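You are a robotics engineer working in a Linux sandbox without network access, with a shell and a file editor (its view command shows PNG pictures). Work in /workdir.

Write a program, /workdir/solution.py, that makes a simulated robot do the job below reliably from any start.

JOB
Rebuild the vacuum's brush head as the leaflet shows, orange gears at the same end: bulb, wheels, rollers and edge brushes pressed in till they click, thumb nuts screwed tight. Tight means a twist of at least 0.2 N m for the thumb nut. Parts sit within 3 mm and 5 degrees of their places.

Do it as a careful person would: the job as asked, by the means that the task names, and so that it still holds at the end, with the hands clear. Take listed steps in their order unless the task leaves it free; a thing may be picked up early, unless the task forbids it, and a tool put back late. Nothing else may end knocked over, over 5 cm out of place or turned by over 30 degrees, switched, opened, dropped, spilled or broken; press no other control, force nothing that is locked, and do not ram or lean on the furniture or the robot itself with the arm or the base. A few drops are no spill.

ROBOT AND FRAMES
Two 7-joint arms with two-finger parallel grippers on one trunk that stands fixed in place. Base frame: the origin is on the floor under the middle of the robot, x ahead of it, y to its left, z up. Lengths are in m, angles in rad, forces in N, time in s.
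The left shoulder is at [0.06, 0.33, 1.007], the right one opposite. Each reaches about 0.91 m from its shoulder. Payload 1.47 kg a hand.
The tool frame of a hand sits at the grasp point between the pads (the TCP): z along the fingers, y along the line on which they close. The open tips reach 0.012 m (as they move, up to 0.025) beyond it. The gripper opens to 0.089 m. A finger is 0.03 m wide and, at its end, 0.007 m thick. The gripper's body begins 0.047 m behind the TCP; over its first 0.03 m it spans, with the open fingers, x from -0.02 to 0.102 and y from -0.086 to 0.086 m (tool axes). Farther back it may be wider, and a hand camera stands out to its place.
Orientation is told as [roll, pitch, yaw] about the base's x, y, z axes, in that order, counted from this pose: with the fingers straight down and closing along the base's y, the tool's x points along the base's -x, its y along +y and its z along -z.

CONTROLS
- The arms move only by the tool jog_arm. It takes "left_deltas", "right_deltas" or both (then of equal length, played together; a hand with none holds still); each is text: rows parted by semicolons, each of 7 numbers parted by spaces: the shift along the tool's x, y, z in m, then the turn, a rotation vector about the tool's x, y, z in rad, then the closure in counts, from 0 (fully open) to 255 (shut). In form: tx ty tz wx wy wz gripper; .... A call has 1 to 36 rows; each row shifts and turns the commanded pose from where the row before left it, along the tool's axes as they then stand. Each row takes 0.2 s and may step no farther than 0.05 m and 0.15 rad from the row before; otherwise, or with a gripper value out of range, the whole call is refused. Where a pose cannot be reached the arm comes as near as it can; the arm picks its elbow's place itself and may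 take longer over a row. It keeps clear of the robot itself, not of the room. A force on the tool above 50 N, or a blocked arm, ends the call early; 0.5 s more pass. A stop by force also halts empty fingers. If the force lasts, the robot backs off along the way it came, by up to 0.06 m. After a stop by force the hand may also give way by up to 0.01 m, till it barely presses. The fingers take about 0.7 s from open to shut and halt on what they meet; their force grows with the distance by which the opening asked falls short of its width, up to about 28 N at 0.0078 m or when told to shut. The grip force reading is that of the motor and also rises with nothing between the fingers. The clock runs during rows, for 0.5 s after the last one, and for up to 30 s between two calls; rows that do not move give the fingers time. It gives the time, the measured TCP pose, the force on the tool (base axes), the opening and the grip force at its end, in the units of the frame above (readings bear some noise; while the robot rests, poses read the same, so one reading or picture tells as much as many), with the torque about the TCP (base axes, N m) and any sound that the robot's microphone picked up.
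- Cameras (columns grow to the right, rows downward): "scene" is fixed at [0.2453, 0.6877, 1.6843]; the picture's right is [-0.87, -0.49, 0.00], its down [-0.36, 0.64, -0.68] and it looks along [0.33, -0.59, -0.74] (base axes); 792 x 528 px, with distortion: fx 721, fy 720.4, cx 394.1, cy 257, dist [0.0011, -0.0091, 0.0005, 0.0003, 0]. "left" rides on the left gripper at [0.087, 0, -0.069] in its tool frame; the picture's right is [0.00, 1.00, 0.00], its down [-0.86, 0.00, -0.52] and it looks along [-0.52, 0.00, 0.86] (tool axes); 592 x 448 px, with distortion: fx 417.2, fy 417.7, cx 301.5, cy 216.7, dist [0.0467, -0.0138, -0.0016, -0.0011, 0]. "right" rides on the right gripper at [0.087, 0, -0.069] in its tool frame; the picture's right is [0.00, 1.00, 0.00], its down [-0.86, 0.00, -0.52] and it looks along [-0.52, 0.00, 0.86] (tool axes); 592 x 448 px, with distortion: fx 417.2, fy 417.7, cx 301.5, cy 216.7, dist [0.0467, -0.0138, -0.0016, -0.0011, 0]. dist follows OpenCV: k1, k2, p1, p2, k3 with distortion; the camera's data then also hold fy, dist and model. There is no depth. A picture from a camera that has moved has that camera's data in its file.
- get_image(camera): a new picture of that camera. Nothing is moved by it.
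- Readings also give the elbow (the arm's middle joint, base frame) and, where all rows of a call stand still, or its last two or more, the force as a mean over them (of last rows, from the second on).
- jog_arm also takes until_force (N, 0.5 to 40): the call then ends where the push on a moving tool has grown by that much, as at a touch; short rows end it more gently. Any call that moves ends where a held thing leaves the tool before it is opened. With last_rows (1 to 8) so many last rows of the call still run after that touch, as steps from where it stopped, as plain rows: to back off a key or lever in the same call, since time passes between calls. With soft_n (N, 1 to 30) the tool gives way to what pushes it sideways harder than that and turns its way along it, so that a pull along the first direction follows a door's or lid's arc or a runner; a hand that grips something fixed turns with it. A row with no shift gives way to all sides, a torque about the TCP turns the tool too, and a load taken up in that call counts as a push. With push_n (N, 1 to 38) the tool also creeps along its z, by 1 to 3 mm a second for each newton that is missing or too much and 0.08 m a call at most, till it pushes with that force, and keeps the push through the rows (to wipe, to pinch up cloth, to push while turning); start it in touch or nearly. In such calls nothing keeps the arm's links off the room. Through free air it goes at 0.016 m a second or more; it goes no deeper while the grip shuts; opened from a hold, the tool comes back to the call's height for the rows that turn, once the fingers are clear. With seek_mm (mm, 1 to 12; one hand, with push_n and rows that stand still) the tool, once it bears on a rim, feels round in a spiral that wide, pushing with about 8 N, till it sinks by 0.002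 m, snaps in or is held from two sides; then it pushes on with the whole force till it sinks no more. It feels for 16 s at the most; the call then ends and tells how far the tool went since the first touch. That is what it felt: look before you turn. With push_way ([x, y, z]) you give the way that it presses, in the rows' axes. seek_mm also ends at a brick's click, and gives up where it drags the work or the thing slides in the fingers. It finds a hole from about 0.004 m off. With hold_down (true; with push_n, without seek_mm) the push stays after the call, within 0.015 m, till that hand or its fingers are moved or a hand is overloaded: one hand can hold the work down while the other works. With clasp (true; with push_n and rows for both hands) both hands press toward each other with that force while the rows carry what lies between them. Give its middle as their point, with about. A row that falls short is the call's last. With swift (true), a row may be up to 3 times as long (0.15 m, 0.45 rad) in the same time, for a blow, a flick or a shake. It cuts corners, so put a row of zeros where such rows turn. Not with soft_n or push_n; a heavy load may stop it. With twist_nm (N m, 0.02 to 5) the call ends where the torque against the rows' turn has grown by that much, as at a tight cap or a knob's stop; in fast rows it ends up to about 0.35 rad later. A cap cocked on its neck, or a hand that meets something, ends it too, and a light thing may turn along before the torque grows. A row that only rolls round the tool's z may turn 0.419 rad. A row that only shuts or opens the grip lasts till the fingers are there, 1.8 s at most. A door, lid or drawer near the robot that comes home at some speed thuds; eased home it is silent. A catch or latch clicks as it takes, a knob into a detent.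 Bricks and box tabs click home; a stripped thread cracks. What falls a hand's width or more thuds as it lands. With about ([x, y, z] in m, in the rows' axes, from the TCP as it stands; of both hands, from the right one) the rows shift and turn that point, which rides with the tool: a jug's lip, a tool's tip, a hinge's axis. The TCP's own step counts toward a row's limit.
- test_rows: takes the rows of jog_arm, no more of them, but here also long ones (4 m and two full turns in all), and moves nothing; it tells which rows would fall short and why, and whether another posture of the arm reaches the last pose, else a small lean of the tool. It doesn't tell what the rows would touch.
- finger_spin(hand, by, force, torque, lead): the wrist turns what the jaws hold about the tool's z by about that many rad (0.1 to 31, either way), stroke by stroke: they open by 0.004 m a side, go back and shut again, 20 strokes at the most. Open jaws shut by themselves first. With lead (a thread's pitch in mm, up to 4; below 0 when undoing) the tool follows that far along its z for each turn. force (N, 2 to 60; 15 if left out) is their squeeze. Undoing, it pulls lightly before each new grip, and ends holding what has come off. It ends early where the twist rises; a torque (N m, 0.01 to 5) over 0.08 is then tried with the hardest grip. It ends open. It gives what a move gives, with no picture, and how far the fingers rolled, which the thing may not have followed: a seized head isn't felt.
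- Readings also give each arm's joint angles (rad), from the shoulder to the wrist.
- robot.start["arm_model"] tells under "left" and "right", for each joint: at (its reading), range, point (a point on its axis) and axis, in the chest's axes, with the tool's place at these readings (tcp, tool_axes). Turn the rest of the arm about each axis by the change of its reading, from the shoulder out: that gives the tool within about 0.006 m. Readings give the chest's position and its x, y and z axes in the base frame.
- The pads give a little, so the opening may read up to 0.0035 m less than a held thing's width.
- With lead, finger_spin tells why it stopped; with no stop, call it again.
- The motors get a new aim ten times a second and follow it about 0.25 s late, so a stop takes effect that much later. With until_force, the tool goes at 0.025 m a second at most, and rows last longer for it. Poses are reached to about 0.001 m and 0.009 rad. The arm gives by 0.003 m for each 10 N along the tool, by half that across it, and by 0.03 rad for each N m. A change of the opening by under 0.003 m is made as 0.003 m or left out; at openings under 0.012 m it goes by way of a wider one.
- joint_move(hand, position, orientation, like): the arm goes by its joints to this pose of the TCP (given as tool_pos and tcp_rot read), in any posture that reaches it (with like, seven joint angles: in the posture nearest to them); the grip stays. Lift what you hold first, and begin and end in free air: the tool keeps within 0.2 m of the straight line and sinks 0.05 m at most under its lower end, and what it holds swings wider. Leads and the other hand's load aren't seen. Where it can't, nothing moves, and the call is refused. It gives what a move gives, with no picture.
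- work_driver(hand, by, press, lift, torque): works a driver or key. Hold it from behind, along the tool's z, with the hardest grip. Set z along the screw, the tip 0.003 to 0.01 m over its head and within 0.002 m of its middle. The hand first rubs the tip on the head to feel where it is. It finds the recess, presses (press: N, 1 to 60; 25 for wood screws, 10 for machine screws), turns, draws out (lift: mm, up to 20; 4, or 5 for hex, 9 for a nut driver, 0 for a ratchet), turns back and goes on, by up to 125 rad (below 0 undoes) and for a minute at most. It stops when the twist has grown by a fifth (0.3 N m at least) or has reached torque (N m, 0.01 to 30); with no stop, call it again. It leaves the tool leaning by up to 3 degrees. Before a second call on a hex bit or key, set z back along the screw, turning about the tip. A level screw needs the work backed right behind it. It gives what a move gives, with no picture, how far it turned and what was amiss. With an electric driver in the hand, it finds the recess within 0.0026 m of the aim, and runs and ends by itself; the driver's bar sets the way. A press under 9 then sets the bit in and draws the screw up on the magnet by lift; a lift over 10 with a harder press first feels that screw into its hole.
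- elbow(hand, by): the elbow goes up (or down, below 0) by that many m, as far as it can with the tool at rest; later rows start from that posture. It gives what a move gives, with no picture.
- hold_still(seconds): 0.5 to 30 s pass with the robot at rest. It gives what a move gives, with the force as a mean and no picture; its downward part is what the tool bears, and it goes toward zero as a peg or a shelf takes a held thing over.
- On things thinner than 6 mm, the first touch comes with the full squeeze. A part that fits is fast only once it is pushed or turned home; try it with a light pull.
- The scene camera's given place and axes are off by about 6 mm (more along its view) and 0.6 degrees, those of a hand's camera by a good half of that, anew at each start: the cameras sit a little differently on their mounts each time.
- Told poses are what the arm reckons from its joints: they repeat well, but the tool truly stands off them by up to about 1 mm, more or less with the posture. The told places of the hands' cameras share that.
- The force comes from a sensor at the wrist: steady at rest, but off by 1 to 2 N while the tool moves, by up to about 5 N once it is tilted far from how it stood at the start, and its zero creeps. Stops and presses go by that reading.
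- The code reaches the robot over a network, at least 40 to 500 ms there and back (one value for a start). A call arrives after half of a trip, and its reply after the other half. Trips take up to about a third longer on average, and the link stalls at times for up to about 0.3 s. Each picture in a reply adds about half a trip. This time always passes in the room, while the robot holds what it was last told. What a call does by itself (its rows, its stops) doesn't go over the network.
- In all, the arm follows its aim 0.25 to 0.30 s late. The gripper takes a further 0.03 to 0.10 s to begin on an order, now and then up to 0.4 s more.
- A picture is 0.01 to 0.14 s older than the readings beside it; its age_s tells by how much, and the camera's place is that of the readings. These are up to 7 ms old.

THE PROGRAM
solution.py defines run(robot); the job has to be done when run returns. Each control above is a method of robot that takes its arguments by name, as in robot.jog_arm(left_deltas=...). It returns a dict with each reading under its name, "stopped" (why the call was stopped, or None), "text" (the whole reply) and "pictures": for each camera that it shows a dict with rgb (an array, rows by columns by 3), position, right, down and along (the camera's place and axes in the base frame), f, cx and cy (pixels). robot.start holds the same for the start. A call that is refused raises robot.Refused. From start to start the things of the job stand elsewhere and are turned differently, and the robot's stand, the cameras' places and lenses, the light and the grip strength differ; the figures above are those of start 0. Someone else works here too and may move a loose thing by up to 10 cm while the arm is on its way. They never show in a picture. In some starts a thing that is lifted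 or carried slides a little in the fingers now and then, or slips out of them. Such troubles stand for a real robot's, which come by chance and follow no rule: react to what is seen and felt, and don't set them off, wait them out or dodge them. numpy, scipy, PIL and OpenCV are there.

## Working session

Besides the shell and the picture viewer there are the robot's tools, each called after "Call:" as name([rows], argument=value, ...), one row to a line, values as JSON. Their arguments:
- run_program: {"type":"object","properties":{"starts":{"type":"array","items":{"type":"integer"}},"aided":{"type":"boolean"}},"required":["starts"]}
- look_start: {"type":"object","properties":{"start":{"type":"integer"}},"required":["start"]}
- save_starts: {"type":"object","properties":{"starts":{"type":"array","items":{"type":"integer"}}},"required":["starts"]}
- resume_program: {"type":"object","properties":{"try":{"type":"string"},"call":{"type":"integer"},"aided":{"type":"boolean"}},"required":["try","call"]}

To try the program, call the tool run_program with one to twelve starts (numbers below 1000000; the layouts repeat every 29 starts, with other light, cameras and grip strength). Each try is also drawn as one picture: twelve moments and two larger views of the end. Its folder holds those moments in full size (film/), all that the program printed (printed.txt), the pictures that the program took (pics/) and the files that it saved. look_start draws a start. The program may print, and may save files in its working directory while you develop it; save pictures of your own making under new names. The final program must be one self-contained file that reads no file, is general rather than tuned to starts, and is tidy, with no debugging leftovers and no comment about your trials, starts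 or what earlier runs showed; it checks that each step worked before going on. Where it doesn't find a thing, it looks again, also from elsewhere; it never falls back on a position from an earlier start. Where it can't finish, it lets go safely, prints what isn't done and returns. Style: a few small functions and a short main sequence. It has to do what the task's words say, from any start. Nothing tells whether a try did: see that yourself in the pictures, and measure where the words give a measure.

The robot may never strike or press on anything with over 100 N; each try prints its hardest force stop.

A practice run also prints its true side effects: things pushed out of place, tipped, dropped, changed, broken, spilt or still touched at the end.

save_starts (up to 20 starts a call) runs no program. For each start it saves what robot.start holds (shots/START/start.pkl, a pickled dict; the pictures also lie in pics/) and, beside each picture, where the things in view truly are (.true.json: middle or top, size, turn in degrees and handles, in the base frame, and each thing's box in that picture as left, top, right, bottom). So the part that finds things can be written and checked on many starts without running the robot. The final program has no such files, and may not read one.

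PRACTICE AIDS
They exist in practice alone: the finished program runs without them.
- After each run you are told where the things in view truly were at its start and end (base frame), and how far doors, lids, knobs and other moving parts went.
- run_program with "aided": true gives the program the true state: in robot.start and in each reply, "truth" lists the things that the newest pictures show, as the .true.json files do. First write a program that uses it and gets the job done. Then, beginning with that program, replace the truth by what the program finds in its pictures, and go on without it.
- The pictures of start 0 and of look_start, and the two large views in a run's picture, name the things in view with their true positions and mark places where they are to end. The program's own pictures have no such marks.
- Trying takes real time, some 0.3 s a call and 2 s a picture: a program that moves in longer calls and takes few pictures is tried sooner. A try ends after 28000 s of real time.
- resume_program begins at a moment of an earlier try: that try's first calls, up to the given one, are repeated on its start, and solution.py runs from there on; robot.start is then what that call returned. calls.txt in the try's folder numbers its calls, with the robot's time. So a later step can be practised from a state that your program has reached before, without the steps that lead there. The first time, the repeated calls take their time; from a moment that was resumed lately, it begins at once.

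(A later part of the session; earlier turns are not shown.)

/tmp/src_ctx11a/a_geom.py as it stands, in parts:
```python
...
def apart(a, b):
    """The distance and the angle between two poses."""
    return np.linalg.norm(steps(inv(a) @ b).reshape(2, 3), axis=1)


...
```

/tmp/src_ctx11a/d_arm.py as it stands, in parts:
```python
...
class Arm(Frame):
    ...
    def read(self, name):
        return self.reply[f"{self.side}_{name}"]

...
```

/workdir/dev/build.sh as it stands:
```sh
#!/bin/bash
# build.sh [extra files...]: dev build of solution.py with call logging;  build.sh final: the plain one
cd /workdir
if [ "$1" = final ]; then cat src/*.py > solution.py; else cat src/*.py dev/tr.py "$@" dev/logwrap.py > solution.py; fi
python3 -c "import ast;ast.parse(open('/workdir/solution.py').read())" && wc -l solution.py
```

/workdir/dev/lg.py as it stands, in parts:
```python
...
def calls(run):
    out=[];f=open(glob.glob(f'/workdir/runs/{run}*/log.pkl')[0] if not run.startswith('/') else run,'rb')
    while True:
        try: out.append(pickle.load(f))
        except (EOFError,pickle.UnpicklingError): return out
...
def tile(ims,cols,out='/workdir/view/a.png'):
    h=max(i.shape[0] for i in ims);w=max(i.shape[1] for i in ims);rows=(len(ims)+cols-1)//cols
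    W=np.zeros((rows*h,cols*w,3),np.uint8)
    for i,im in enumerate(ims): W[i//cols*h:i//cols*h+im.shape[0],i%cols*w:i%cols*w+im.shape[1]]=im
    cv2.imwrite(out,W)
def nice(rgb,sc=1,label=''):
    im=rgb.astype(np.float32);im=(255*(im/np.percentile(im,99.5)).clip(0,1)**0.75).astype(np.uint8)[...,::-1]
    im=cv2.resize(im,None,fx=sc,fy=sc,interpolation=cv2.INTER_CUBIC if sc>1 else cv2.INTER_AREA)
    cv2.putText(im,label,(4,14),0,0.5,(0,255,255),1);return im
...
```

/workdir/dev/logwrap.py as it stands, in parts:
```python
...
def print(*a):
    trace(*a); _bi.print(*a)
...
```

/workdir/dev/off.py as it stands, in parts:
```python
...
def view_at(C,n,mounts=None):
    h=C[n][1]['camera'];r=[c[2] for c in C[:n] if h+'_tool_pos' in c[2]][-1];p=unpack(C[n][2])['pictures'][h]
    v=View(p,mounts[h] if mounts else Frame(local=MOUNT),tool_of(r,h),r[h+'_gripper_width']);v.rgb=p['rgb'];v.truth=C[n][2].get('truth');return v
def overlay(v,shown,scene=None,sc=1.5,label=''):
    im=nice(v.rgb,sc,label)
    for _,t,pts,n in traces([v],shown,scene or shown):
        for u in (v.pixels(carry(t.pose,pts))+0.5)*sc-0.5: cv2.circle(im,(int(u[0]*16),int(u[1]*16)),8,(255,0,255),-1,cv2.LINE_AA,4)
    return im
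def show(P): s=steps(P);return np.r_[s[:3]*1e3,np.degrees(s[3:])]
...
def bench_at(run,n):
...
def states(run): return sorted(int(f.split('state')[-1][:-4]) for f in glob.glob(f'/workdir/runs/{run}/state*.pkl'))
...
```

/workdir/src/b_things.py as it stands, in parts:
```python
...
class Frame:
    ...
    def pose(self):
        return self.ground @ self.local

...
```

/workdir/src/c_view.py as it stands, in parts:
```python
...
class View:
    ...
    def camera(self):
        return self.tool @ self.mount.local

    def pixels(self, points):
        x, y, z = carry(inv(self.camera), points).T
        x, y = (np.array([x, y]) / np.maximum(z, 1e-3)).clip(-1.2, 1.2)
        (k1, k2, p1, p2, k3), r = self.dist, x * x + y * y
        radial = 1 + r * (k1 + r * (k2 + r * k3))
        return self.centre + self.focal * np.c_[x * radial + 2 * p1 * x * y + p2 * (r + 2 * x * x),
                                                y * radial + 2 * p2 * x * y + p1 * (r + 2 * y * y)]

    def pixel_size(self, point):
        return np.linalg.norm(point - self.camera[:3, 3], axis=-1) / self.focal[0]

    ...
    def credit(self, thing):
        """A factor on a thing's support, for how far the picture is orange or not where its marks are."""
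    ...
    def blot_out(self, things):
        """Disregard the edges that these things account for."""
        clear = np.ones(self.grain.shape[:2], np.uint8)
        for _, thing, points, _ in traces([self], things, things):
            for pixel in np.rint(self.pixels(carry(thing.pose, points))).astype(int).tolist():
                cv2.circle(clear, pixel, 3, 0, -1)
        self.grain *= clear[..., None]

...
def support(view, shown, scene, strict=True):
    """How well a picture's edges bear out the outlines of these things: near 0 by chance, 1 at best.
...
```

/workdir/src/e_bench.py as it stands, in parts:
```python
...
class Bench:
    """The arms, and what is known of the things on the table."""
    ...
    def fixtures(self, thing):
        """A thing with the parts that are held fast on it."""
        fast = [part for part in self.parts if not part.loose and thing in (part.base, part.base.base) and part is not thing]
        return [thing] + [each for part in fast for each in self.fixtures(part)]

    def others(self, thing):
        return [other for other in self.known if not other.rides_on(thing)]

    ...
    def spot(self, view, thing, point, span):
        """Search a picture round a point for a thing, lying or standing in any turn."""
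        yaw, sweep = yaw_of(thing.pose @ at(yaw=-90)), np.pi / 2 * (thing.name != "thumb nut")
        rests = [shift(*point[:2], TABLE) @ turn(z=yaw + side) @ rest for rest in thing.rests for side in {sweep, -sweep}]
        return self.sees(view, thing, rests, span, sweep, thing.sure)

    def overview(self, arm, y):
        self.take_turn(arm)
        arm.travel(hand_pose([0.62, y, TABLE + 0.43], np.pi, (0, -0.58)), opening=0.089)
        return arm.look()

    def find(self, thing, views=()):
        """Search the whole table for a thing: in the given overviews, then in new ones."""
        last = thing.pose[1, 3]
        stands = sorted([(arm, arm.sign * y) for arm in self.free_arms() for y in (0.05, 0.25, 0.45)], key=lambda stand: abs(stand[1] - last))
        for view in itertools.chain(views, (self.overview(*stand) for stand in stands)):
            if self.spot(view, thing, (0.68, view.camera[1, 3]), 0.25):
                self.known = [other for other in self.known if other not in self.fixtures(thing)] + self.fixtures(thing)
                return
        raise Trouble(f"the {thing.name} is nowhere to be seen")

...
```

```bash
cd /workdir; ls runs | tail -30; cat /tmp/dry.py | head -60; cat /tmp/v2.py; cat dev/s.sh
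```

```text
013_start1
013_start2
013_start4
014_start0
015_start0
016_start0
017_start0
017_start1
017_start10
017_start3
018_start101
018_start102
018_start103
018_start104
019_start121
019_start124
019_start127
019_start137
021_start201
021_start202
021_start203
021_start204
022_start292
022_start294
022_start295
022_start296
023_start293
023_start300
023_start308
023_start323
# dry run of install() on a kinematic stub, to catch plain errors
exec(open('/tmp/p4.py').read().split("if __name__=='__main__' and")[0])
class Stub:
    class Refused(Exception): pass
    def __init__(s,b,part,pic): s.b,s.part,s.pic=b,part,pic;s.P={a.side:a.home for a in b.arms};s.w={'left':.089,'right':.089};s.heard=''
    def reply(s,**k):
        r=dict(stopped=None,**k)
        for h,P in s.P.items():
            r.update({h+'_tool_pos':P[:3,3],h+'_tcp_rot':Rotation.from_matrix((P@DOWN)[:3,:3]).as_euler('xyz'),h+'_gripper_width':s.w[h],h+'_joint angles':[0]*7,h+'_wrist_force':[0,0,10]})
        return r
    def jog_arm(s,**k):
        h='left' if 'left_deltas' in k else 'right';rows=k[h+'_deltas'].split(';');assert len(rows)<=36
        for row in rows:
            v=np.array(row.split(),float);assert np.linalg.norm(v[:3])<=.05 and np.linalg.norm(v[3:6])<=.15,v;s.P[h]=s.P[h]@shift(*v[:3])@turn(*v[3:6])
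        s.w[h]=max(.089*(1-v[6]/255),WIDTH[0] if v[6]==255 else 0)
        print('   jog',h,len(rows),show(s.P[h])[:3]-[0,0,750],lean(s.P[h]),v[6],{a:b for a,b in k.items() if 'deltas' not in a and a!='push_way'})
        return s.reply(heard='snap' if k.get('push_n',0)>20 else '')
    def joint_move(s,hand,position,orientation,like):
        s.P[hand]=shift(*position)@turn(*Rotation.from_euler('xyz',orientation).as_rotvec())@DOWN;print('   JOINT',hand,np.round(position,3),np.round(like,2));return s.reply()
    def get_image(s,camera): print('   pic',camera);return dict(pictures={camera:s.pic})
    def finger_spin(s,**k): return {**s.reply(),'stopped':'torque asked','fingers rolled':30}
WIDTH=[0];_th=take_hold
def take_hold(part,plan): WIDTH[0]=plan.grip.width*MM;print('TAKE',tell(b,part,plan));return _th(part,plan)
Bench.follow=lambda *a:True;Bench.confirm=lambda *a,**k:True;Bench.spot=lambda *a:True
def _hunt(s,p): print('HUNT');s.known.append(p);p.put(max(p.pose@p.alike,key=lambda q:q[2,2]-abs(q[2,1])),s.floor_at(p)[0])
Bench.hunt=_hunt
Bench.try_pose=lambda s,v,p,pose:(0.5,pose)
_ci=Bench.close_in
Bench.close_in=lambda s,v,p,pose,c:(_ci(s,v,p,pose,c),pose)[1]
for c in map(int,sys.argv[1:]):
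    b,part=case(c);C=_RUNS[D[c]['run']][0];pic=list(unpack(C[D[c]['pics'][0]][2])['pictures'].values())[0];pic['rgb']=pic['rgb']*0+100
    r=Stub(b,part,pic)
    for a in b.arms: a.robot=r;a.note(r.reply());a.aim=a.pose
    print('=====',c,part.name);print('RESULT',install(b,part))
exec(open('/workdir/dev/off.py').read())
ims=[]
for a in sys.argv[1:]:
    run,k,ns=a.split(':');ns=list(map(int,ns.split(',')))
    b,_=snap_at(run,ns[-1]);p=b.parts[int(k)];p.put(p.seat.pose,b.table)
    for n in ns:
        v=view_at(_RUNS[run][0],n,{a.side:a.mount for a in b.arms})
        c=v.pixels([p.pose[:3,3]])[0];h=int(max(p.shape.radius*1.4/v.pixel_size(p.pose[:3,3]),30));sc=190/h
        print(n,support(v,[p],b.known+[p]),support(v,[p],b.known+[p],False))
        for im in nice(v.rgb,sc),overlay(v,[p],b.known+[p],sc):
            im=cv2.copyMakeBorder(im,300,300,300,300,0);x,y=(c*sc).astype(int)+300
            im=im[y-190:y+190,x-190:x+190].copy();cv2.putText(im,f'{run[-3:]} #{n}',(4,14),0,0.5,(0,255,255),1);ims.append(im)
tile(ims,4)
s () 
{ 
    awk -v a=$2 -v b=$3 '/^  #/{n=substr($1,2)+0} n>=a&&n<=b' runs/$1/trace.txt | sed 's/; the commanded pose is now the measured one//; s/ real [0-9]*//' | cut -c1-${4:-190}
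}
```

```bash
cd /workdir; cat > /tmp/sv.py <<'EOF'
exec(open('/workdir/dev/off.py').read())
for run in sys.argv[1:]:
    C=calls(f'/workdir/runs/{run}/log.pkl'); st=states(run)[0]
    b=bench_at(run,st); M={a.side:a.mount for a in b.arms}
    pics=[i for i,c in enumerate(C) if c[0]=='get_image'][:4]
    V=[view_at(C,n,M) for n in pics]; left,right=V[:2],V[2:]
    ref={t:t.pose for t in [b.shell,*b.trays,*b.parts]}
    b2=Bench(b.arms[0].robot); F=lambda b:[b.shell,*b.trays,*b.parts]
    def find(t,views):
        t0=time.time()
        for k,v in enumerate(views):
            if b2.spot(v,t,(0.68,v.camera[1,3]),0.25):
                b2.known=[o for o in b2.known if o not in b2.fixtures(t)]+b2.fixtures(t)
                same=[p for q,p in ref.items() if q.name==t.name]
                d=min((apart(p@s,t.pose) for p in same for s in t.turns),key=lambda d:d[0]+0.01*d[1])
                print(run,t.name,k,'%.2f'%support(v,b2.fixtures(t),b2.known),'d %.1f mm %.1f deg'%(d[0]*1e3,np.degrees(d[1])),'%.1fs'%(time.time()-t0),flush=True);return
        print(run,t.name,'NOT FOUND')
    find(b2.shell,[left[1],right[1]]);find(b2.trays[0],left+right);find(b2.trays[1],right+left)
    for p in b2.parts:
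        if p.loose: find(p,right)
EOF
export OMP_NUM_THREADS=1; (timeout 500 python3 /tmp/sv.py 023_start293 023_start300 > /tmp/sv1.txt 2>&1 &) ; timeout 500 python3 /tmp/sv.py 023_start308 023_start323 > /tmp/sv2.txt 2>&1; sleep 5; cat /tmp/sv1.txt /tmp/sv2.txt
```

```text
023_start293 shell 0 0.73 d 3.0 mm 0.1 deg 5.4s
023_start293 drive tray 0 0.58 d 0.1 mm 0.0 deg 16.7s
023_start293 sole tray 0 0.61 d 0.0 mm 0.0 deg 6.8s
023_start293 sole plate 0 0.68 d 0.0 mm 0.0 deg 3.1s
023_start293 thumb nut 0 0.80 d 0.1 mm 0.1 deg 0.3s
023_start293 thumb nut 0 0.79 d 0.0 mm 0.1 deg 0.3s
023_start293 edge brush 0 0.55 d 3.6 mm 90.0 deg 2.7s
023_start293 edge brush 0 0.48 d 4.8 mm 90.0 deg 2.5s
023_start300 shell 0 0.69 d 1.3 mm 0.1 deg 5.5s
023_start300 drive tray 0 0.62 d 0.1 mm 0.1 deg 17.0s
023_start300 sole tray 0 0.54 d 0.0 mm 0.0 deg 6.1s
023_start300 sole plate 0 0.61 d 0.0 mm 0.0 deg 2.9s
023_start300 thumb nut 0 0.79 d 0.0 mm 0.0 deg 0.3s
023_start300 thumb nut 0 0.78 d 0.0 mm 0.0 deg 0.3s
023_start300 edge brush 0 0.56 d 3.7 mm 90.0 deg 2.6s
023_start300 edge brush 0 0.47 d 0.0 mm 0.0 deg 2.5s
023_start308 shell 0 0.74 d 0.9 mm 0.0 deg 6.1s
023_start308 drive tray 0 0.59 d 0.1 mm 0.0 deg 16.2s
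023_start308 sole tray 0 0.61 d 0.0 mm 0.0 deg 6.3s
023_start308 sole plate 0 0.67 d 0.0 mm 0.0 deg 3.0s
023_start308 thumb nut 0 0.82 d 0.0 mm 0.1 deg 0.3s
023_start308 thumb nut 0 0.79 d 0.0 mm 0.1 deg 0.3s
023_start308 edge brush 0 0.57 d 0.0 mm 0.1 deg 2.9s
023_start308 edge brush 0 0.47 d 4.0 mm 90.0 deg 2.6s
023_start323 shell 0 0.72 d 1.2 mm 0.0 deg 5.8s
023_start323 drive tray 0 0.62 d 0.0 mm 0.0 deg 17.1s
023_start323 sole tray 0 0.57 d 0.0 mm 0.0 deg 6.0s
023_start323 sole plate 0 0.59 d 0.0 mm 0.0 deg 2.4s
023_start323 thumb nut 0 0.82 d 0.1 mm 0.3 deg 0.3s
023_start323 thumb nut 0 0.79 d 0.0 mm 0.3 deg 0.2s
023_start323 edge brush 0 0.56 d 0.2 mm 3.0 deg 2.1s
023_start323 edge brush 1 0.47 d 537.1 mm 7.1 deg 5.0s
```

```bash
cd /workdir; cat > /tmp/sv2.py <<'EOF'
exec(open('/workdir/dev/off.py').read())
run=sys.argv[1]
C=calls(f'/workdir/runs/{run}/log.pkl'); st=states(run)[0]
b=bench_at(run,st); M={a.side:a.mount for a in b.arms}
pics=[i for i,c in enumerate(C) if c[0]=='get_image'][:4]
V=[view_at(C,n,M) for n in pics]; left,right=V[:2],V[2:]
print([ (t['name'],np.round(t['centre'],3),t['yaw'],t['tilt']) for t in right[0].truth if 'edge' in t['name']])
br=b.parts[16:]
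for p in br: print(show(p.pose), support(right[0],[p],b.known), right[0].credit(p))
ims=[]
def crop(v,p):
    c=v.pixels([p.pose[:3,3]])[0];h=int(max(p.shape.radius*1.8/v.pixel_size(p.pose[:3,3]),20));sc=190/h
    for im in nice(v.rgb,sc),overlay(v,[p],b.known+[p],sc):
        im=cv2.copyMakeBorder(im,300,300,300,300,0);x,y=(c*sc).astype(int)+300
        ims.append(im[y-190:y+190,x-190:x+190].copy())
for p in br: crop(right[0],p)
for p in br: b.known.remove(p)
_m=Bench.match
def m(s,v,t,*a):
    r=_m(s,v,t,*a);print('  match %.2f'%r,show(t.pose),'support %.2f credit %.2f'%(support(v,[t],b.known+[t]),v.credit(t)));crop(v,t);return r
Bench.match=m
for p in br:
    for v in right:
        if b.spot(v,p,(0.68,v.camera[1,3]),0.25): b.known.append(p);break
tile(ims,4)
EOF
OMP_NUM_THREADS=1 timeout 500 python3 /tmp/sv2.py 023_start323 && echo OK
```

```text
[('edge brush', array([ 0.61, -0.34,  0.76]), 0.0, 0)]
[ 608.79 -335.43  763.4    -0.     -0.01   -0.02] 0.5480454498551168 1.1933033228073853
[ 610.75 -526.81  763.4     0.     -0.      0.02] 0.4447256806140776 1.193843809383342
  match 0.65 [ 608.79 -335.42  763.4    -0.     -0.01   -0.05] support 0.55 credit 1.19
  match 0.14 [ 620.4  -238.2   763.5    -0.     -0.     13.91] support 0.12 credit 1.20
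  match 0.46 [ 820.07  158.38  763.55   -0.      0.   -173.19] support 0.47 credit 0.99
OK
```

View /workdir/view/a.png

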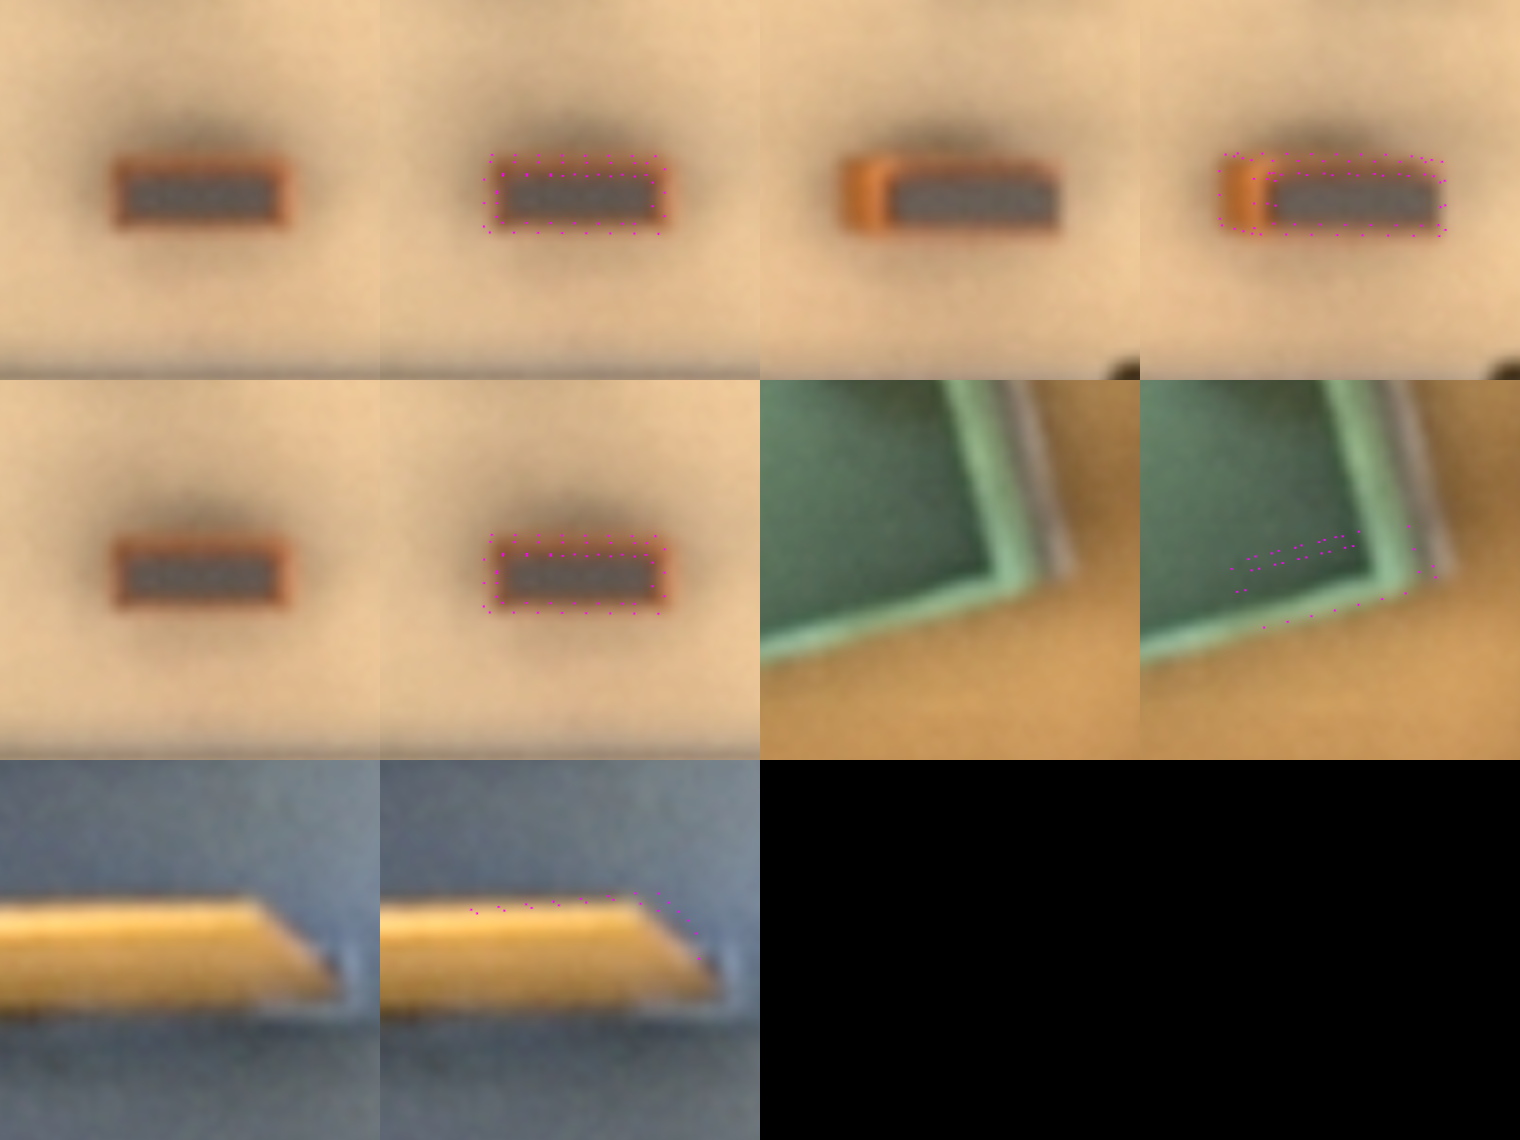

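```bash
cd /workdir; cat > /tmp/sv3.py <<'EOF'
exec(open('/workdir/dev/off.py').read())
run=sys.argv[1]
C=calls(f'/workdir/runs/{run}/log.pkl'); st=states(run)[0]
b=bench_at(run,st); M={a.side:a.mount for a in b.arms}
pics=[i for i,c in enumerate(C) if c[0]=='get_image'][:4]
V=[view_at(C,n,M) for n in pics]; left,right=V[:2],V[2:]
br=b.parts[16:]
b.known.remove(br[1])
_v=varied
def varied(scores,poses,count,least,radius):
    r=_v(scores,poses,count,least,radius)
    if count>3:
        print('---')
        for p in r:
            i=np.abs(poses-p).sum((1,2)).argmin();print('%.1f'%scores[i],show(p))
        near=np.linalg.norm(poses[:,:2,3]-[.6107,-.5268],axis=1)<0.02
        print('near true',scores[near].max(initial=-1))
    return r
v=right[0]
if len(sys.argv)>2: v.blot_out(b.known)
print(b.spot(v,br[1],(0.68,v.camera[1,3]),0.25),show(br[1].pose))
EOF
OMP_NUM_THREADS=1 timeout 500 python3 /tmp/sv3.py 023_start323; echo ======; OMP_NUM_THREADS=1 timeout 500 python3 /tmp/sv3.py 023_start323 1 | head -32
```

```text
---
23.1 [ 668.   -382.32  763.3     0.     -0.      6.94]
22.4 [ 668.   -476.82  763.3    -0.     -0.     -6.91]
21.2 [ 609.5  -335.82  763.3     0.     -0.      0.02]
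20.5 [ 666.5  -382.32  763.3     0.     -0.      0.02]
19.5 [ 609.5  -337.32  763.3    -0.     -0.     -6.91]
20.2 [ 666.5  -383.82  763.3    -0.     -0.     -6.91]
14.8 [ 620.   -236.82  763.3     0.     -0.     13.86]
16.7 [ 671.   -478.32  763.3    -0.     -0.    -20.75]
14.6 [ 605.   -176.82  763.3     0.     -0.     13.86]
14.2 [ 590.   -124.32  763.3     0.     -0.     20.79]
14.2 [ 780.5  -220.32  763.3    -0.     -0.    -69.21]
13.9 [ 819.5  -286.32  763.3    -0.      0.    -83.06]
near true -1.0
---
23.1 [ 668.   -382.32  763.3     0.      0.   -173.06]
22.4 [ 668.   -476.82  763.3    -0.      0.    173.09]
21.2 [ 609.5  -335.82  763.3     0.      0.   -179.98]
20.5 [ 666.5  -382.32  763.3     0.      0.   -179.98]
19.5 [ 609.5  -337.32  763.3    -0.      0.    173.09]
20.2 [ 666.5  -383.82  763.3    -0.      0.    173.09]
14.8 [ 620.   -236.82  763.3     0.      0.   -166.14]
16.7 [ 671.   -478.32  763.3    -0.      0.    159.25]
14.6 [ 605.   -176.82  763.3     0.      0.   -166.14]
14.2 [ 590.   -124.32  763.3     0.      0.   -159.21]
14.2 [ 780.5  -220.32  763.3     0.      0.    110.79]
13.9 [ 819.5  -286.32  763.3     0.      0.     96.94]
near true -1.0
---
17.6 [ 611.   -337.32  759.7    -0.01   90.      0.01]
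15.3 [ 612.5  -523.32  759.7    -0.01   90.      0.01]
15.6 [ 611.   -335.82  759.7    -5.45   89.88    5.45]
13.6 [ 672.5  -478.32  759.7     5.42   89.88   -5.42]
13.4 [ 632.   -262.32  759.7   -64.17   72.41   64.17]
12.9 [ 591.5  -286.32  759.7   -69.29   69.27   69.29]
14.6 [ 612.5  -527.82  759.7    -0.01   90.      0.01]
12.6 [ 600.5  -574.32  759.7    69.27   69.29  -69.27]
12.0 [ 578.   -134.82  759.7   -16.31   88.92   16.31]
11.8 [ 636.5  -286.32  759.7   -69.29   69.27   69.29]
13.3 [ 630.5  -263.82  759.7   -69.29   69.27   69.29]
13.0 [ 632.   -245.82  759.7    69.27   69.29  -69.27]
near true 15.261363636363637
---
18.6 [ 660.5  -268.32  759.7    74.34   65.88  -74.34]
18.6 [ 689.   -284.82  759.7   -74.36   65.86   74.36]
18.5 [ 647.   -284.82  759.7   -74.36   65.86   74.36]
18.4 [ 630.5  -269.82  759.7    74.34   65.88  -74.34]
17.8 [ 671.   -476.82  759.7   127.27    0.02 -127.27]
17.7 [ 669.5  -385.32  759.7   127.27    0.02 -127.27]
17.3 [ 680.   -457.32  759.7   123.7     7.5  -123.7 ]
17.1 [ 780.5  -221.82  759.7   -84.29   58.17   84.29]
16.7 [ 725.   -236.82  759.7   -84.29   58.17   84.29]
16.7 [ 623.   -236.82  759.7   119.91   14.58 -119.91]
16.6 [ 690.5  -245.82  759.7   -79.36   62.16   79.36]
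18.4 [ 651.5  -284.82  759.7   -74.36   65.86   74.36]
near true -1.0
False [ 610.75 -526.81  763.4     0.     -0.      0.02]
======
---
17.6 [ 609.5  -526.32  763.3     0.     -0.      0.02]
17.1 [ 611.   -526.32  763.3     0.     -0.      6.94]
14.6 [ 539.   -514.32  763.3    -0.     -0.     -6.91]
16.8 [ 609.5  -527.82  763.3    -0.     -0.     -6.91]
13.4 [ 539.   -512.82  763.3     0.     -0.      6.94]
10.6 [ 543.5  -535.32  763.3     0.     -0.     69.25]
15.1 [ 609.5  -520.32  763.3     0.     -0.      0.02]
10.2 [ 543.5  -134.82  763.3    -0.     -0.    -62.29]
9.7 [ 662.   -277.32  763.3    -0.      0.    -83.06]
10.5 [ 545.   -535.32  763.3     0.      0.     76.17]
9.1 [ 566.   -118.32  763.3    -0.      0.    -89.98]
15.0 [ 609.5  -523.32  763.3    -0.     -0.     -6.91]
near true 17.614754098360656
---
17.6 [ 609.5  -526.32  763.3     0.      0.   -179.98]
17.1 [ 611.   -526.32  763.3     0.      0.   -173.06]
14.6 [ 539.   -514.32  763.3    -0.      0.    173.09]
16.8 [ 609.5  -527.82  763.3    -0.      0.    173.09]
13.4 [ 539.   -512.82  763.3     0.      0.   -173.06]
10.6 [ 543.5  -535.32  763.3    -0.      0.   -110.75]
15.1 [ 609.5  -520.32  763.3     0.      0.   -179.98]
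10.2 [ 543.5  -134.82  763.3    -0.      0.    117.71]
9.7 [ 662.   -277.32  763.3     0.      0.     96.94]
10.5 [ 545.   -535.32  763.3    -0.      0.   -103.83]
9.1 [ 566.   -118.32  763.3     0.      0.     90.02]
15.0 [ 609.5  -523.32  763.3    -0.      0.    173.09]
near true 17.614754098360656
---
15.3 [ 612.5  -523.32  759.7    -0.01   90.      0.01]
14.6 [ 612.5  -527.82  759.7    -0.01   90.      0.01]
11.9 [ 548.   -526.32  759.7    69.27   69.29  -69.27]
```

```bash
cd /workdir; cat dev/ed.py; python3 - <<'EOF'
p='/workdir/src/e_bench.py';s=open(p).read()
a="""(self.overview(*stand) for stand in stands)):
            if self.spot("""
b="""(self.overview(*stand) for stand in stands)):
            view.blot_out(self.others(thing))
            if self.spot("""
assert a in s;open(p,'w').write(s.replace(a,b))
EOF
python3 - <<'EOF'
s=open('/tmp/sv.py').read()
s=s.replace("            if b2.spot(","            v.blot_out(b2.others(t))\n            if b2.spot(")
open('/tmp/sv.py','w').write(s)
EOF
export OMP_NUM_THREADS=1; (timeout 560 python3 /tmp/sv.py 023_start293 023_start300 022_start292 022_start294 022_start295 022_start296 019_start121 019_start124 017_start10 > /tmp/sv1.txt 2>&1 &) ; timeout 560 python3 /tmp/sv.py 023_start308 023_start323 021_start201 021_start202 021_start203 021_start204 019_start127 019_start137 018_start101 > /tmp/sv2.txt 2>&1; sleep 8; cat /tmp/sv1.txt /tmp/sv2.txt | awk '{r=$1; $1=""; if(r!=l){printf "\n%s",r; l=r}; printf " |%s",$0}' | sed 's/ mm//g; s/ deg//g; s/ [0-9.]*s\b//g; s/ d / /g; s/thumb //g; s/edge //g; s/sole plate/plate/g; s/ tray//g'
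```

```text
def sub(p,*pairs):
    s=open(p).read()
    for a,b in pairs:
        assert s.count(a)==1,(p,a,s.count(a)); s=s.replace(a,b)
    open(p,'w').write(s)
def between(p,a,b,new):
    s=open(p).read();i=s.index(a);j=s.index(b,i+1) if b else len(s);open(p,'w').write(s[:i]+new+s[j:])

023_start293 | shell 0 0.73 3.0 0.1 | drive 0 0.58 0.1 0.0 | sole 0 0.61 0.0 0.0 | plate 0 0.61 0.0 0.0 | nut 0 0.80 0.1 0.1 | nut 0 0.79 0.0 0.1 | brush 0 0.55 3.6 90.0 | brush 0 0.49 4.8 90.0
023_start300 | shell 0 0.69 1.3 0.1 | drive 0 0.62 0.1 0.1 | sole 0 0.54 0.0 0.0 | plate 0 0.54 0.0 0.0 | nut 0 0.79 0.0 0.0 | nut 0 0.78 0.0 0.0 | brush 0 0.56 3.7 90.0 | brush 0 0.47 0.0 0.0
022_start292 | shell 0 0.76 0.8 0.2 | drive 0 0.63 0.0 0.0 | sole 0 0.60 0.0 0.0 | plate 0 0.67 0.0 0.0 | nut 0 0.68 0.0 0.5 | nut 0 0.65 0.1 0.5 | brush 0 0.65 1.5 0.3 | brush 0 0.56 3.9 90.1
022_start294 | shell 0 0.67 3.0 0.1 | drive 0 0.60 0.0 0.0 | sole 0 0.64 0.0 0.0 | plate 0 0.60 0.0 0.0 | nut 0 0.83 0.1 1.0 | nut 0 0.80 0.1 1.0 | brush 0 0.57 0.2 4.1 | brush 0 0.49 0.0 0.9
022_start295 | shell 0 0.66 1.1 0.1 | drive 0 0.64 0.0 0.0 | sole 0 0.59 0.0 0.0 | plate 0 0.60 0.0 0.0 | nut 0 0.80 0.1 3.7 | nut 0 0.79 0.1 3.7 | brush 0 0.60 0.0 0.2 | brush 0 0.45 0.0 0.2
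022_start296 | shell 0 0.71 1.3 0.1 | drive 0 0.61 0.1 0.0 | sole 0 0.59 0.0 0.0 | plate 0 0.58 0.1 0.0 | nut 0 0.82 0.2 1.3 | nut 0 0.67 0.2 1.3 | brush 0 0.60 0.1 2.2 | brush 0 0.46 1.1 1.3
019_start121 | shell 0 0.67 1.3 0.1 | drive 0 0.61 0.9 0.2 | sole 0 0.58 0.0 0.0 | plate 0 0.62 0.0 0.0 | nut 0 0.82 0.1 3.8 | nut 0 0.78 0.1 3.8 | brush 0 0.56 5.1 90.0 | brush 0 0.44 0.2 0.5
019_start124 | shell 0 0.72 1.5 0.1 | drive 0 0.62 0.4 0.3 | sole 0 0.60 0.0 0.3 | plate 0 0.66 0.1 0.0 | nut 0 0.79 0.1 0.5 | nut 0 0.80 0.2 0.5 | brush 0 0.61 0.1 3.7 | brush 0 0.53 5.2 90.2
017_start10 | shell 0 0.68 0.7 0.1 | drive 0 0.61 1.3 0.3 | sole 0 0.55 5.4 0.6 | plate 0 0.50 0.2 0.5 | nut 0 0.79 3.6 9.4 | nut 0 0.79 1.7 9.4 | brush 0 0.57 1.7 3.4 | brush 0 0.48 158.9 114.1
023_start308 | shell 0 0.74 0.9 0.0 | drive 0 0.59 0.1 0.0 | sole 0 0.61 0.0 0.0 | plate 0 0.64 0.0 0.0 | nut 0 0.82 0.0 0.1 | nut 0 0.79 0.2 0.1 | brush 0 0.57 0.0 0.1 | brush 0 0.47 4.0 90.0
023_start323 | shell 0 0.72 1.2 0.0 | drive 0 0.62 0.0 0.0 | sole 0 0.57 0.0 0.0 | plate 0 0.52 0.0 0.0 | nut 0 0.82 0.1 0.3 | nut 0 0.79 0.3 0.3 | brush 0 0.56 0.2 3.0 | brush 0 0.45 0.4 0.1
021_start201 | shell 0 0.68 2.6 0.2 | drive 0 0.61 0.7 0.1 | sole 0 0.60 0.0 0.0 | plate 0 0.54 0.2 0.0 | nut 0 0.82 0.0 1.0 | nut 0 0.67 0.1 1.0 | brush 0 0.56 5.2 90.0 | brush 0 0.49 0.2 4.9
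021_start202 | shell 0 0.76 0.7 0.1 | drive 0 0.61 0.3 0.1 | sole 0 0.61 0.0 0.0 | plate 0 0.61 0.0 0.0 | nut 0 0.82 0.1 1.2 | nut 0 0.61 0.1 1.2 | brush 0 0.62 0.0 1.2 | brush 0 0.54 0.1 1.1
021_start203 | shell 0 0.71 2.4 0.3 | drive 0 0.62 0.0 0.0 | sole 0 0.59 0.0 0.0 | plate 0 0.61 0.0 0.0 | nut 0 0.81 0.1 0.3 | nut 0 0.77 0.1 0.3 | brush 0 0.44 4.7 90.1 | brush 0 0.45 0.0 0.3
021_start204 | shell 0 0.74 2.7 0.3 | drive 0 0.59 0.3 0.2 | sole 0 0.60 0.0 0.0 | plate 0 0.59 0.0 0.0 | nut 0 0.79 0.1 3.9 | nut 0 0.57 0.1 3.9 | brush 0 0.55 0.1 3.1 | brush 0 0.50 0.8 7.3
019_start127 | shell 0 0.77 2.0 0.1 | drive 0 0.63 0.6 0.3 | sole 0 0.62 0.0 0.0 | plate 0 0.67 0.0 0.0 | nut 0 0.81 0.1 0.9 | nut 0 0.79 0.1 0.9 | brush 0 0.54 0.5 1.2 | brush 0 0.53 4.1 89.9
019_start137 | shell 0 0.70 1.4 0.1 | drive 0 0.58 0.1 0.1 | sole 0 0.59 0.0 0.0 | plate 0 0.59 0.0 0.1 | nut 0 0.80 0.1 2.9 | nut 0 0.76 0.0 2.9 | brush 0 0.49 0.4 0.8 | brush 0 0.53 0.3 2.4
018_start101 | shell 0 0.75 0.9 0.0 | drive 0 0.58 0.4 0.2 | sole 0 0.57 0.3 0.1 | plate 0 0.54 0.2 0.0 | nut 0 0.79 0.2 1.3 | nut 0 0.78 0.3 1.3 | brush 0 0.63 0.8 2.1 | brush 0 0.50 1.0 11.6
```

```bash
cd /workdir; python3 - <<'EOF'
s=open('/tmp/sv.py').read()
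s=s.replace("                same=[p for","""                if t.name=='edge brush':
                    T=[x for c in C[:40] for x in (c[2].get('truth') or []) if x['name'].startswith('edge brush')]
                    x=min(T,key=lambda x:np.linalg.norm(x['centre']-t.pose[:3,3]));print('   TRUE',(x['centre']-t.pose[:3,3])*1e3,x['yaw'],x['tilt'],'believed',show(t.pose))
                same=[p for""")
open('/tmp/sv4.py','w').write(s)
EOF
export OMP_NUM_THREADS=1; (timeout 560 python3 /tmp/sv4.py 019_start124 017_start10 019_start121 > /tmp/sv1.txt 2>&1 &) ; timeout 560 python3 /tmp/sv4.py 019_start127 022_start292 021_start203 > /tmp/sv2.txt 2>&1; sleep 5; cat /tmp/sv1.txt /tmp/sv2.txt | grep -E "TRUE|brush|Error"
```

```text
   TRUE [2.21 1.9  0.33] 0.0 0 believed [ 557.79 -286.9   762.67    0.     -0.   -176.34]
019_start124 edge brush 0 0.61 d 0.1 mm 3.7 deg 3.4s
   TRUE [ -3.36 175.94   3.88] 0.0 0 believed [ 563.36 -460.94  759.12   31.64   85.9   -31.66]
019_start124 edge brush 0 0.53 d 5.2 mm 90.2 deg 3.1s
   TRUE [-0.16 -5.41  0.01] -78.0 90 believed [ 565.16 -310.59  759.99   62.47   73.4   -62.46]
017_start10 edge brush 0 0.57 d 1.7 mm 3.4 deg 3.3s
   TRUE [  8.94 153.16  -3.7 ] -78.0 90 believed [ 556.06 -469.16  763.7     0.      0.     -4.73]
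017_start10 edge brush 0 0.48 d 158.9 mm 114.1 deg 3.3s
   TRUE [-0.44  0.59  0.44] 96.0 90 believed [ 584.44 -331.59  759.56  -64.39  -72.27  -64.39]
019_start121 edge brush 0 0.56 d 5.1 mm 90.0 deg 3.3s
   TRUE [ 32.88 159.85   0.46] 96.0 90 believed [ 551.12 -490.85  759.54   46.17   81.13  -46.19]
019_start121 edge brush 0 0.44 d 0.2 mm 0.5 deg 3.3s
   TRUE [-0.14 -3.99 -1.44] 0.0 0 believed [ 560.14 -181.01  764.44    0.     -0.01  179.19]
019_start127 edge brush 0 0.54 d 0.5 mm 1.2 deg 3.6s
   TRUE [  2.32 213.84   2.36] 0.0 0 believed [ 557.68 -398.84  760.64    0.76   90.     -0.77]
019_start127 edge brush 0 0.53 d 4.1 mm 89.9 deg 3.3s
   TRUE [-0.51 -0.83 -0.83] 0.0 0 believed [ 560.51 -234.17  763.83    0.02    0.    179.59]
022_start292 edge brush 0 0.65 d 1.5 mm 0.3 deg 3.5s
   TRUE [ -5.22 217.65   2.71] 0.0 0 believed [ 565.22 -452.65  760.29    3.06   89.97   -3.07]
022_start292 edge brush 0 0.56 d 3.9 mm 90.1 deg 3.8s
   TRUE [-1.2  -0.57  0.22] 98.0 90 believed [ 545.2  -303.43  759.78  -66.59  -70.96  -66.59]
021_start203 edge brush 0 0.44 d 4.7 mm 90.1 deg 3.3s
   TRUE [-15.08 170.65  -3.37] 98.0 90 believed [ 559.08 -474.65  763.37   -0.01   -0.01   -0.58]
021_start203 edge brush 0 0.45 d 0.0 mm 0.3 deg 3.2s
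```

```bash
cd /workdir; export OMP_NUM_THREADS=1; timeout 400 python3 /tmp/dry.py 4 2>&1 | tail -3; dev/build.sh; cp -r src /tmp/src_024
```

```text
   jog left 19 [592.85 -62.56 196.69] 0 0.0 {}
   pic left
RESULT True
1802 solution.py
```

Call:
run_program(starts=[297,315,304,312], aided=true)

```text
start 297: the program ran to its end; ended at 1740 s after 617 calls; force stops 0; side effects: none; picture: runs/024_start297/film.png
truly, at the start (base frame, m): brush head shell middle [0.679, 0.099, 0.78], turned -93.0 degrees; brush roll middle [0.678, 0.492, 0.778], turned 4.0 degrees; brush motor middle [0.817, 0.369, 0.772], turned -86.0 degrees; idler gear middle [0.619, 0.425, 0.773], turned -86.0 degrees; circuit board middle [0.7, 0.336, 0.773], turned -86.0 degrees; headlamp lens middle [0.75, 0.365, 0.774], turned -86.0 degrees; sole plate middle [0.748, -0.23, 0.771], turned -90.0 degrees; squeegee strip middle [0.618, -0.23, 0.764], turned -90.0 degrees; bearing block middle [0.633, 0.366, 0.774], turned -86.0 degrees; bearing block middle [0.637, 0.311, 0.774], turned -86.0 degrees; headlamp bulb middle [0.684, 0.425, 0.77], turned -86.0 degrees; rear wheel middle [0.561, 0.395, 0.779], turned -86.0 degrees; front roller middle [0.61, -0.125, 0.766], turned -90.0 degrees; edge brush middle [0.555, -0.165, 0.76], turned 80.0 degrees; thumb nut middle [0.547, -0.206, 0.76], turned 6.0 degrees; rear wheel middle [0.567, 0.32, 0.779], turned -86.0 degrees
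truly, at the end (base frame, m): brush head shell middle [0.611, 0.096, 0.78], turned -91.0 degrees; brush roll middle [0.579, 0.096, 0.789], turned -91.0 degrees; brush motor middle [0.638, 0.035, 0.776], turned -91.0 degrees; sole plate middle [0.612, 0.097, 0.803], turned -90.0 degrees; squeegee strip middle [0.615, 0.096, 0.809], turned 90.0 degrees; headlamp bulb middle [0.542, 0.097, 0.77], turned -130.0 degrees; rear wheel middle [0.679, 0.211, 0.793], turned -91.0 degrees; edge brush middle [0.58, 0.223, 0.808], turned -90.0 degrees; rear wheel middle [0.677, -0.019, 0.793], turned 89.0 degrees; front roller middle [0.536, 0.022, 0.808], turned -90.0 degrees; edge brush middle [0.578, -0.029, 0.808], turned -90.0 degrees; thumb nut middle [0.684, 0.045, 0.805], turned 112.0 degrees; brush head sole tray middle [0.685, -0.23, 0.759], turned -90.0 degrees; brush head drive tray middle [0.685, 0.405, 0.767], turned -86.0 degrees; brush head leaflet middle [1.023, 0.137, 0.883], turned -75.0 degrees
Mishap: the thumb nut is never where it was last seen.
Mishap: the thumb nut is never where it was last seen.
Mishap: the thumb nut is never where it was last seen.
The brush head is rebuilt.

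start 315: the program ran to its end; ended at 2356 s after 790 calls; force stops 0; side effects: none; picture: runs/024_start315/film.png
truly, at the start (base frame, m): brush head shell middle [0.695, -0.062, 0.78], turned -167.0 degrees; brush roll middle [0.708, 0.346, 0.778], turned -2.0 degrees; brush motor middle [0.832, 0.208, 0.772], turned -92.0 degrees; idler gear middle [0.641, 0.286, 0.773], turned -92.0 degrees; circuit board middle [0.712, 0.188, 0.773], turned -92.0 degrees; headlamp lens middle [0.765, 0.212, 0.774], turned -92.0 degrees; sole plate middle [0.747, -0.379, 0.771], turned -92.0 degrees; squeegee strip middle [0.617, -0.374, 0.764], turned -92.0 degrees; bearing block middle [0.649, 0.226, 0.774], turned -92.0 degrees; bearing block middle [0.647, 0.171, 0.774], turned -92.0 degrees; headlamp bulb middle [0.705, 0.279, 0.77], turned -92.0 degrees; rear wheel middle [0.58, 0.263, 0.779], turned -92.0 degrees; front roller middle [0.613, -0.268, 0.766], turned -92.0 degrees; edge brush middle [0.549, -0.296, 0.76], turned 52.0 degrees; thumb nut middle [0.581, -0.345, 0.76], turned 180.0 degrees; rear wheel middle [0.578, 0.188, 0.779], turned -92.0 degrees
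truly, at the end (base frame, m): brush head shell middle [0.576, 0.062, 0.78], turned -91.0 degrees; brush roll middle [0.63, 0.447, 0.778], turned -1.0 degrees; brush motor middle [0.757, 0.312, 0.772], turned -91.0 degrees; idler gear middle [0.73, 0.171, 0.765], turned 92.0 degrees; circuit board middle [0.607, 0.112, 0.773], turned -91.0 degrees; headlamp lens middle [0.69, 0.314, 0.774], turned -91.0 degrees; sole plate middle [0.735, -0.384, 0.771], turned -90.0 degrees; squeegee strip middle [0.605, -0.384, 0.764], turned -90.0 degrees; bearing block middle [0.573, 0.325, 0.774], turned -91.0 degrees; bearing block middle [0.573, 0.27, 0.774], turned -91.0 degrees; rear wheel middle [0.504, 0.361, 0.779], turned -91.0 degrees; front roller middle [0.598, -0.279, 0.766], turned -90.0 degrees; edge brush middle [0.534, -0.309, 0.76], turned 55.0 degrees; thumb nut middle [0.568, -0.357, 0.76], turned -178.0 degrees; rear wheel middle [0.503, 0.286, 0.779], turned -91.0 degrees; front roller middle [0.596, -0.489, 0.766], turned -90.0 degrees
Mishap: the idler gear slipped out of the fingers.
Mishap: no hand can grip the idler gear where it lies.
Mishap: the idler gear is not where it was.
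Mishap: the idler gear is not where it was.
Mishap: the idler gear is not where it was.
Mishap: the idler gear is not where it was.
Mishap: the idler gear is not where it was.
DEV FAIL idler gear Trouble('the idler gear could not be fitted')
Stopped: the idler gear could not be fitted.
Not done: make the idler gear fast in its seat, make the bearing block fast in its seat, make the bearing block fast in its seat, make the motor fast in its seat, make the lens fast in its seat, make the brush roll fast in its seat, make the rear wheel fast in its seat, make the rear wheel fast in its seat, make the sole plate fast in its seat, make the thumb nut fast in its seat, make the thumb nut fast in its seat, make the front roller fast in its seat, make the front roller fast in its seat, make the squeegee fast in its seat, make the edge brush fast in its seat, make the edge brush fast in its seat, put the trays back.

start 304: the program ran to its end; ended at 2045 s after 629 calls; force stops 0; side effects: none; picture: runs/024_start304/film.png
truly, at the start (base frame, m): brush head shell middle [0.704, 0.057, 0.78], turned -5.0 degrees; brush roll middle [0.707, 0.517, 0.778], turned -8.0 degrees; brush motor middle [0.815, 0.366, 0.772], turned -98.0 degrees; idler gear middle [0.634, 0.464, 0.773], turned -98.0 degrees; circuit board middle [0.694, 0.36, 0.773], turned -98.0 degrees; headlamp lens middle [0.749, 0.377, 0.774], turned -98.0 degrees; sole plate middle [0.763, -0.235, 0.771], turned -91.0 degrees; squeegee strip middle [0.633, -0.232, 0.764], turned -91.0 degrees; bearing block middle [0.635, 0.404, 0.774], turned -98.0 degrees; bearing block middle [0.627, 0.349, 0.774], turned -98.0 degrees; headlamp bulb middle [0.697, 0.45, 0.77], turned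 -98.0 degrees; rear wheel middle [0.571, 0.448, 0.779], turned -98.0 degrees; front roller middle [0.627, -0.127, 0.766], turned -91.0 degrees; edge brush middle [0.576, -0.16, 0.76], turned 103.0 degrees; thumb nut middle [0.58, -0.201, 0.76], turned -91.0 degrees; rear wheel middle [0.56, 0.374, 0.779], turned -98.0 degrees
truly, at the end (base frame, m): brush head shell middle [0.61, 0.103, 0.78], turned -90.0 degrees; brush roll middle [0.577, 0.101, 0.789], turned -90.0 degrees; headlamp lens middle [0.52, 0.103, 0.774], turned 90.0 degrees; sole plate middle [0.611, 0.103, 0.803], turned -90.0 degrees; squeegee strip middle [0.614, 0.102, 0.809], turned 90.0 degrees; rear wheel middle [0.677, 0.218, 0.793], turned -88.0 degrees; front roller middle [0.536, 0.178, 0.808], turned -90.0 degrees; edge brush middle [0.578, 0.229, 0.808], turned 90.0 degrees; thumb nut middle [0.683, 0.153, 0.805], turned -172.0 degrees; rear wheel middle [0.677, -0.012, 0.793], turned 91.0 degrees; front roller middle [0.536, 0.028, 0.808], turned -90.0 degrees; edge brush middle [0.578, -0.023, 0.808], turned 90.0 degrees; thumb nut middle [0.683, 0.053, 0.805], turned 35.0 degrees; brush head sole tray middle [0.704, -0.233, 0.759], turned -92.0 degrees; brush head drive tray middle [0.692, 0.426, 0.767], turned -98.0 degrees
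Mishap: the thumb nut is never where it was last seen.
Mishap: the thumb nut is never where it was last seen.
The brush head is rebuilt.

start 312: the program ran to its end; ended at 1671 s after 490 calls; force stops 0; side effects: none; picture: runs/024_start312/film.png
truly, at the start (base frame, m): brush head shell middle [0.717, 0.038, 0.78], turned -90.0 degrees; brush roll middle [0.686, 0.43, 0.778], turned 1.0 degrees; brush motor middle [0.818, 0.3, 0.772], turned -89.0 degrees; idler gear middle [0.623, 0.366, 0.773], turned -89.0 degrees; circuit board middle [0.7, 0.273, 0.773], turned -89.0 degrees; headlamp lens middle [0.751, 0.3, 0.774], turned -89.0 degrees; sole plate middle [0.761, -0.278, 0.771], turned -89.0 degrees; squeegee strip middle [0.631, -0.28, 0.764], turned -89.0 degrees; bearing block middle [0.634, 0.307, 0.774], turned -89.0 degrees; bearing block middle [0.635, 0.252, 0.774], turned -89.0 degrees; headlamp bulb middle [0.688, 0.363, 0.77], turned -89.0 degrees; rear wheel middle [0.564, 0.34, 0.779], turned -89.0 degrees; front roller middle [0.623, -0.175, 0.766], turned -89.0 degrees; edge brush middle [0.572, -0.185, 0.763], turned 1.0 degrees; thumb nut middle [0.578, -0.25, 0.76], turned -89.0 degrees; rear wheel middle [0.566, 0.265, 0.779], turned -89.0 degrees
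truly, at the end (base frame, m): brush head shell middle [0.574, 0.065, 0.78], turned -90.0 degrees; brush roll middle [0.631, 0.491, 0.778], turned 0.0 degrees; brush motor middle [0.602, 0.004, 0.776], turned -90.0 degrees; idler gear middle [0.573, -0.037, 0.778], turned 90.0 degrees; circuit board middle [0.605, 0.115, 0.773], turned -90.0 degrees; headlamp lens middle [0.692, 0.358, 0.774], turned -90.0 degrees; sole plate middle [0.735, -0.417, 0.771], turned -89.0 degrees; squeegee strip middle [0.605, -0.419, 0.764], turned -89.0 degrees; bearing block middle [0.542, 0.184, 0.774], turned 90.0 degrees; bearing block middle [0.541, -0.054, 0.774], turned -90.0 degrees; headlamp bulb middle [0.505, 0.065, 0.77], turned -111.0 degrees; rear wheel middle [0.506, 0.403, 0.779], turned -90.0 degrees; front roller middle [0.596, -0.314, 0.766], turned -89.0 degrees; rear wheel middle [0.505, 0.329, 0.779], turned -90.0 degrees; front roller middle [0.599, -0.524, 0.766], turned -89.0 degrees; edge brush middle [0.548, -0.515, 0.763], turned 1.0 degrees
Mishap: the motor does not sit in its seat.
Mishap: the motor is nowhere to be seen.
DEV FAIL motor Trouble('the motor is nowhere to be seen')
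Stopped: the motor is nowhere to be seen.
Not done: make the motor fast in its seat, make the lens fast in its seat, make the brush roll fast in its seat, make the rear wheel fast in its seat, make the rear wheel fast in its seat, make the sole plate fast in its seat, make the thumb nut fast in its seat, make the thumb nut fast in its seat, make the front roller fast in its seat, make the front roller fast in its seat, make the squeegee fast in its seat, make the edge brush fast in its seat, make the edge brush fast in its seat, put the trays back.
```

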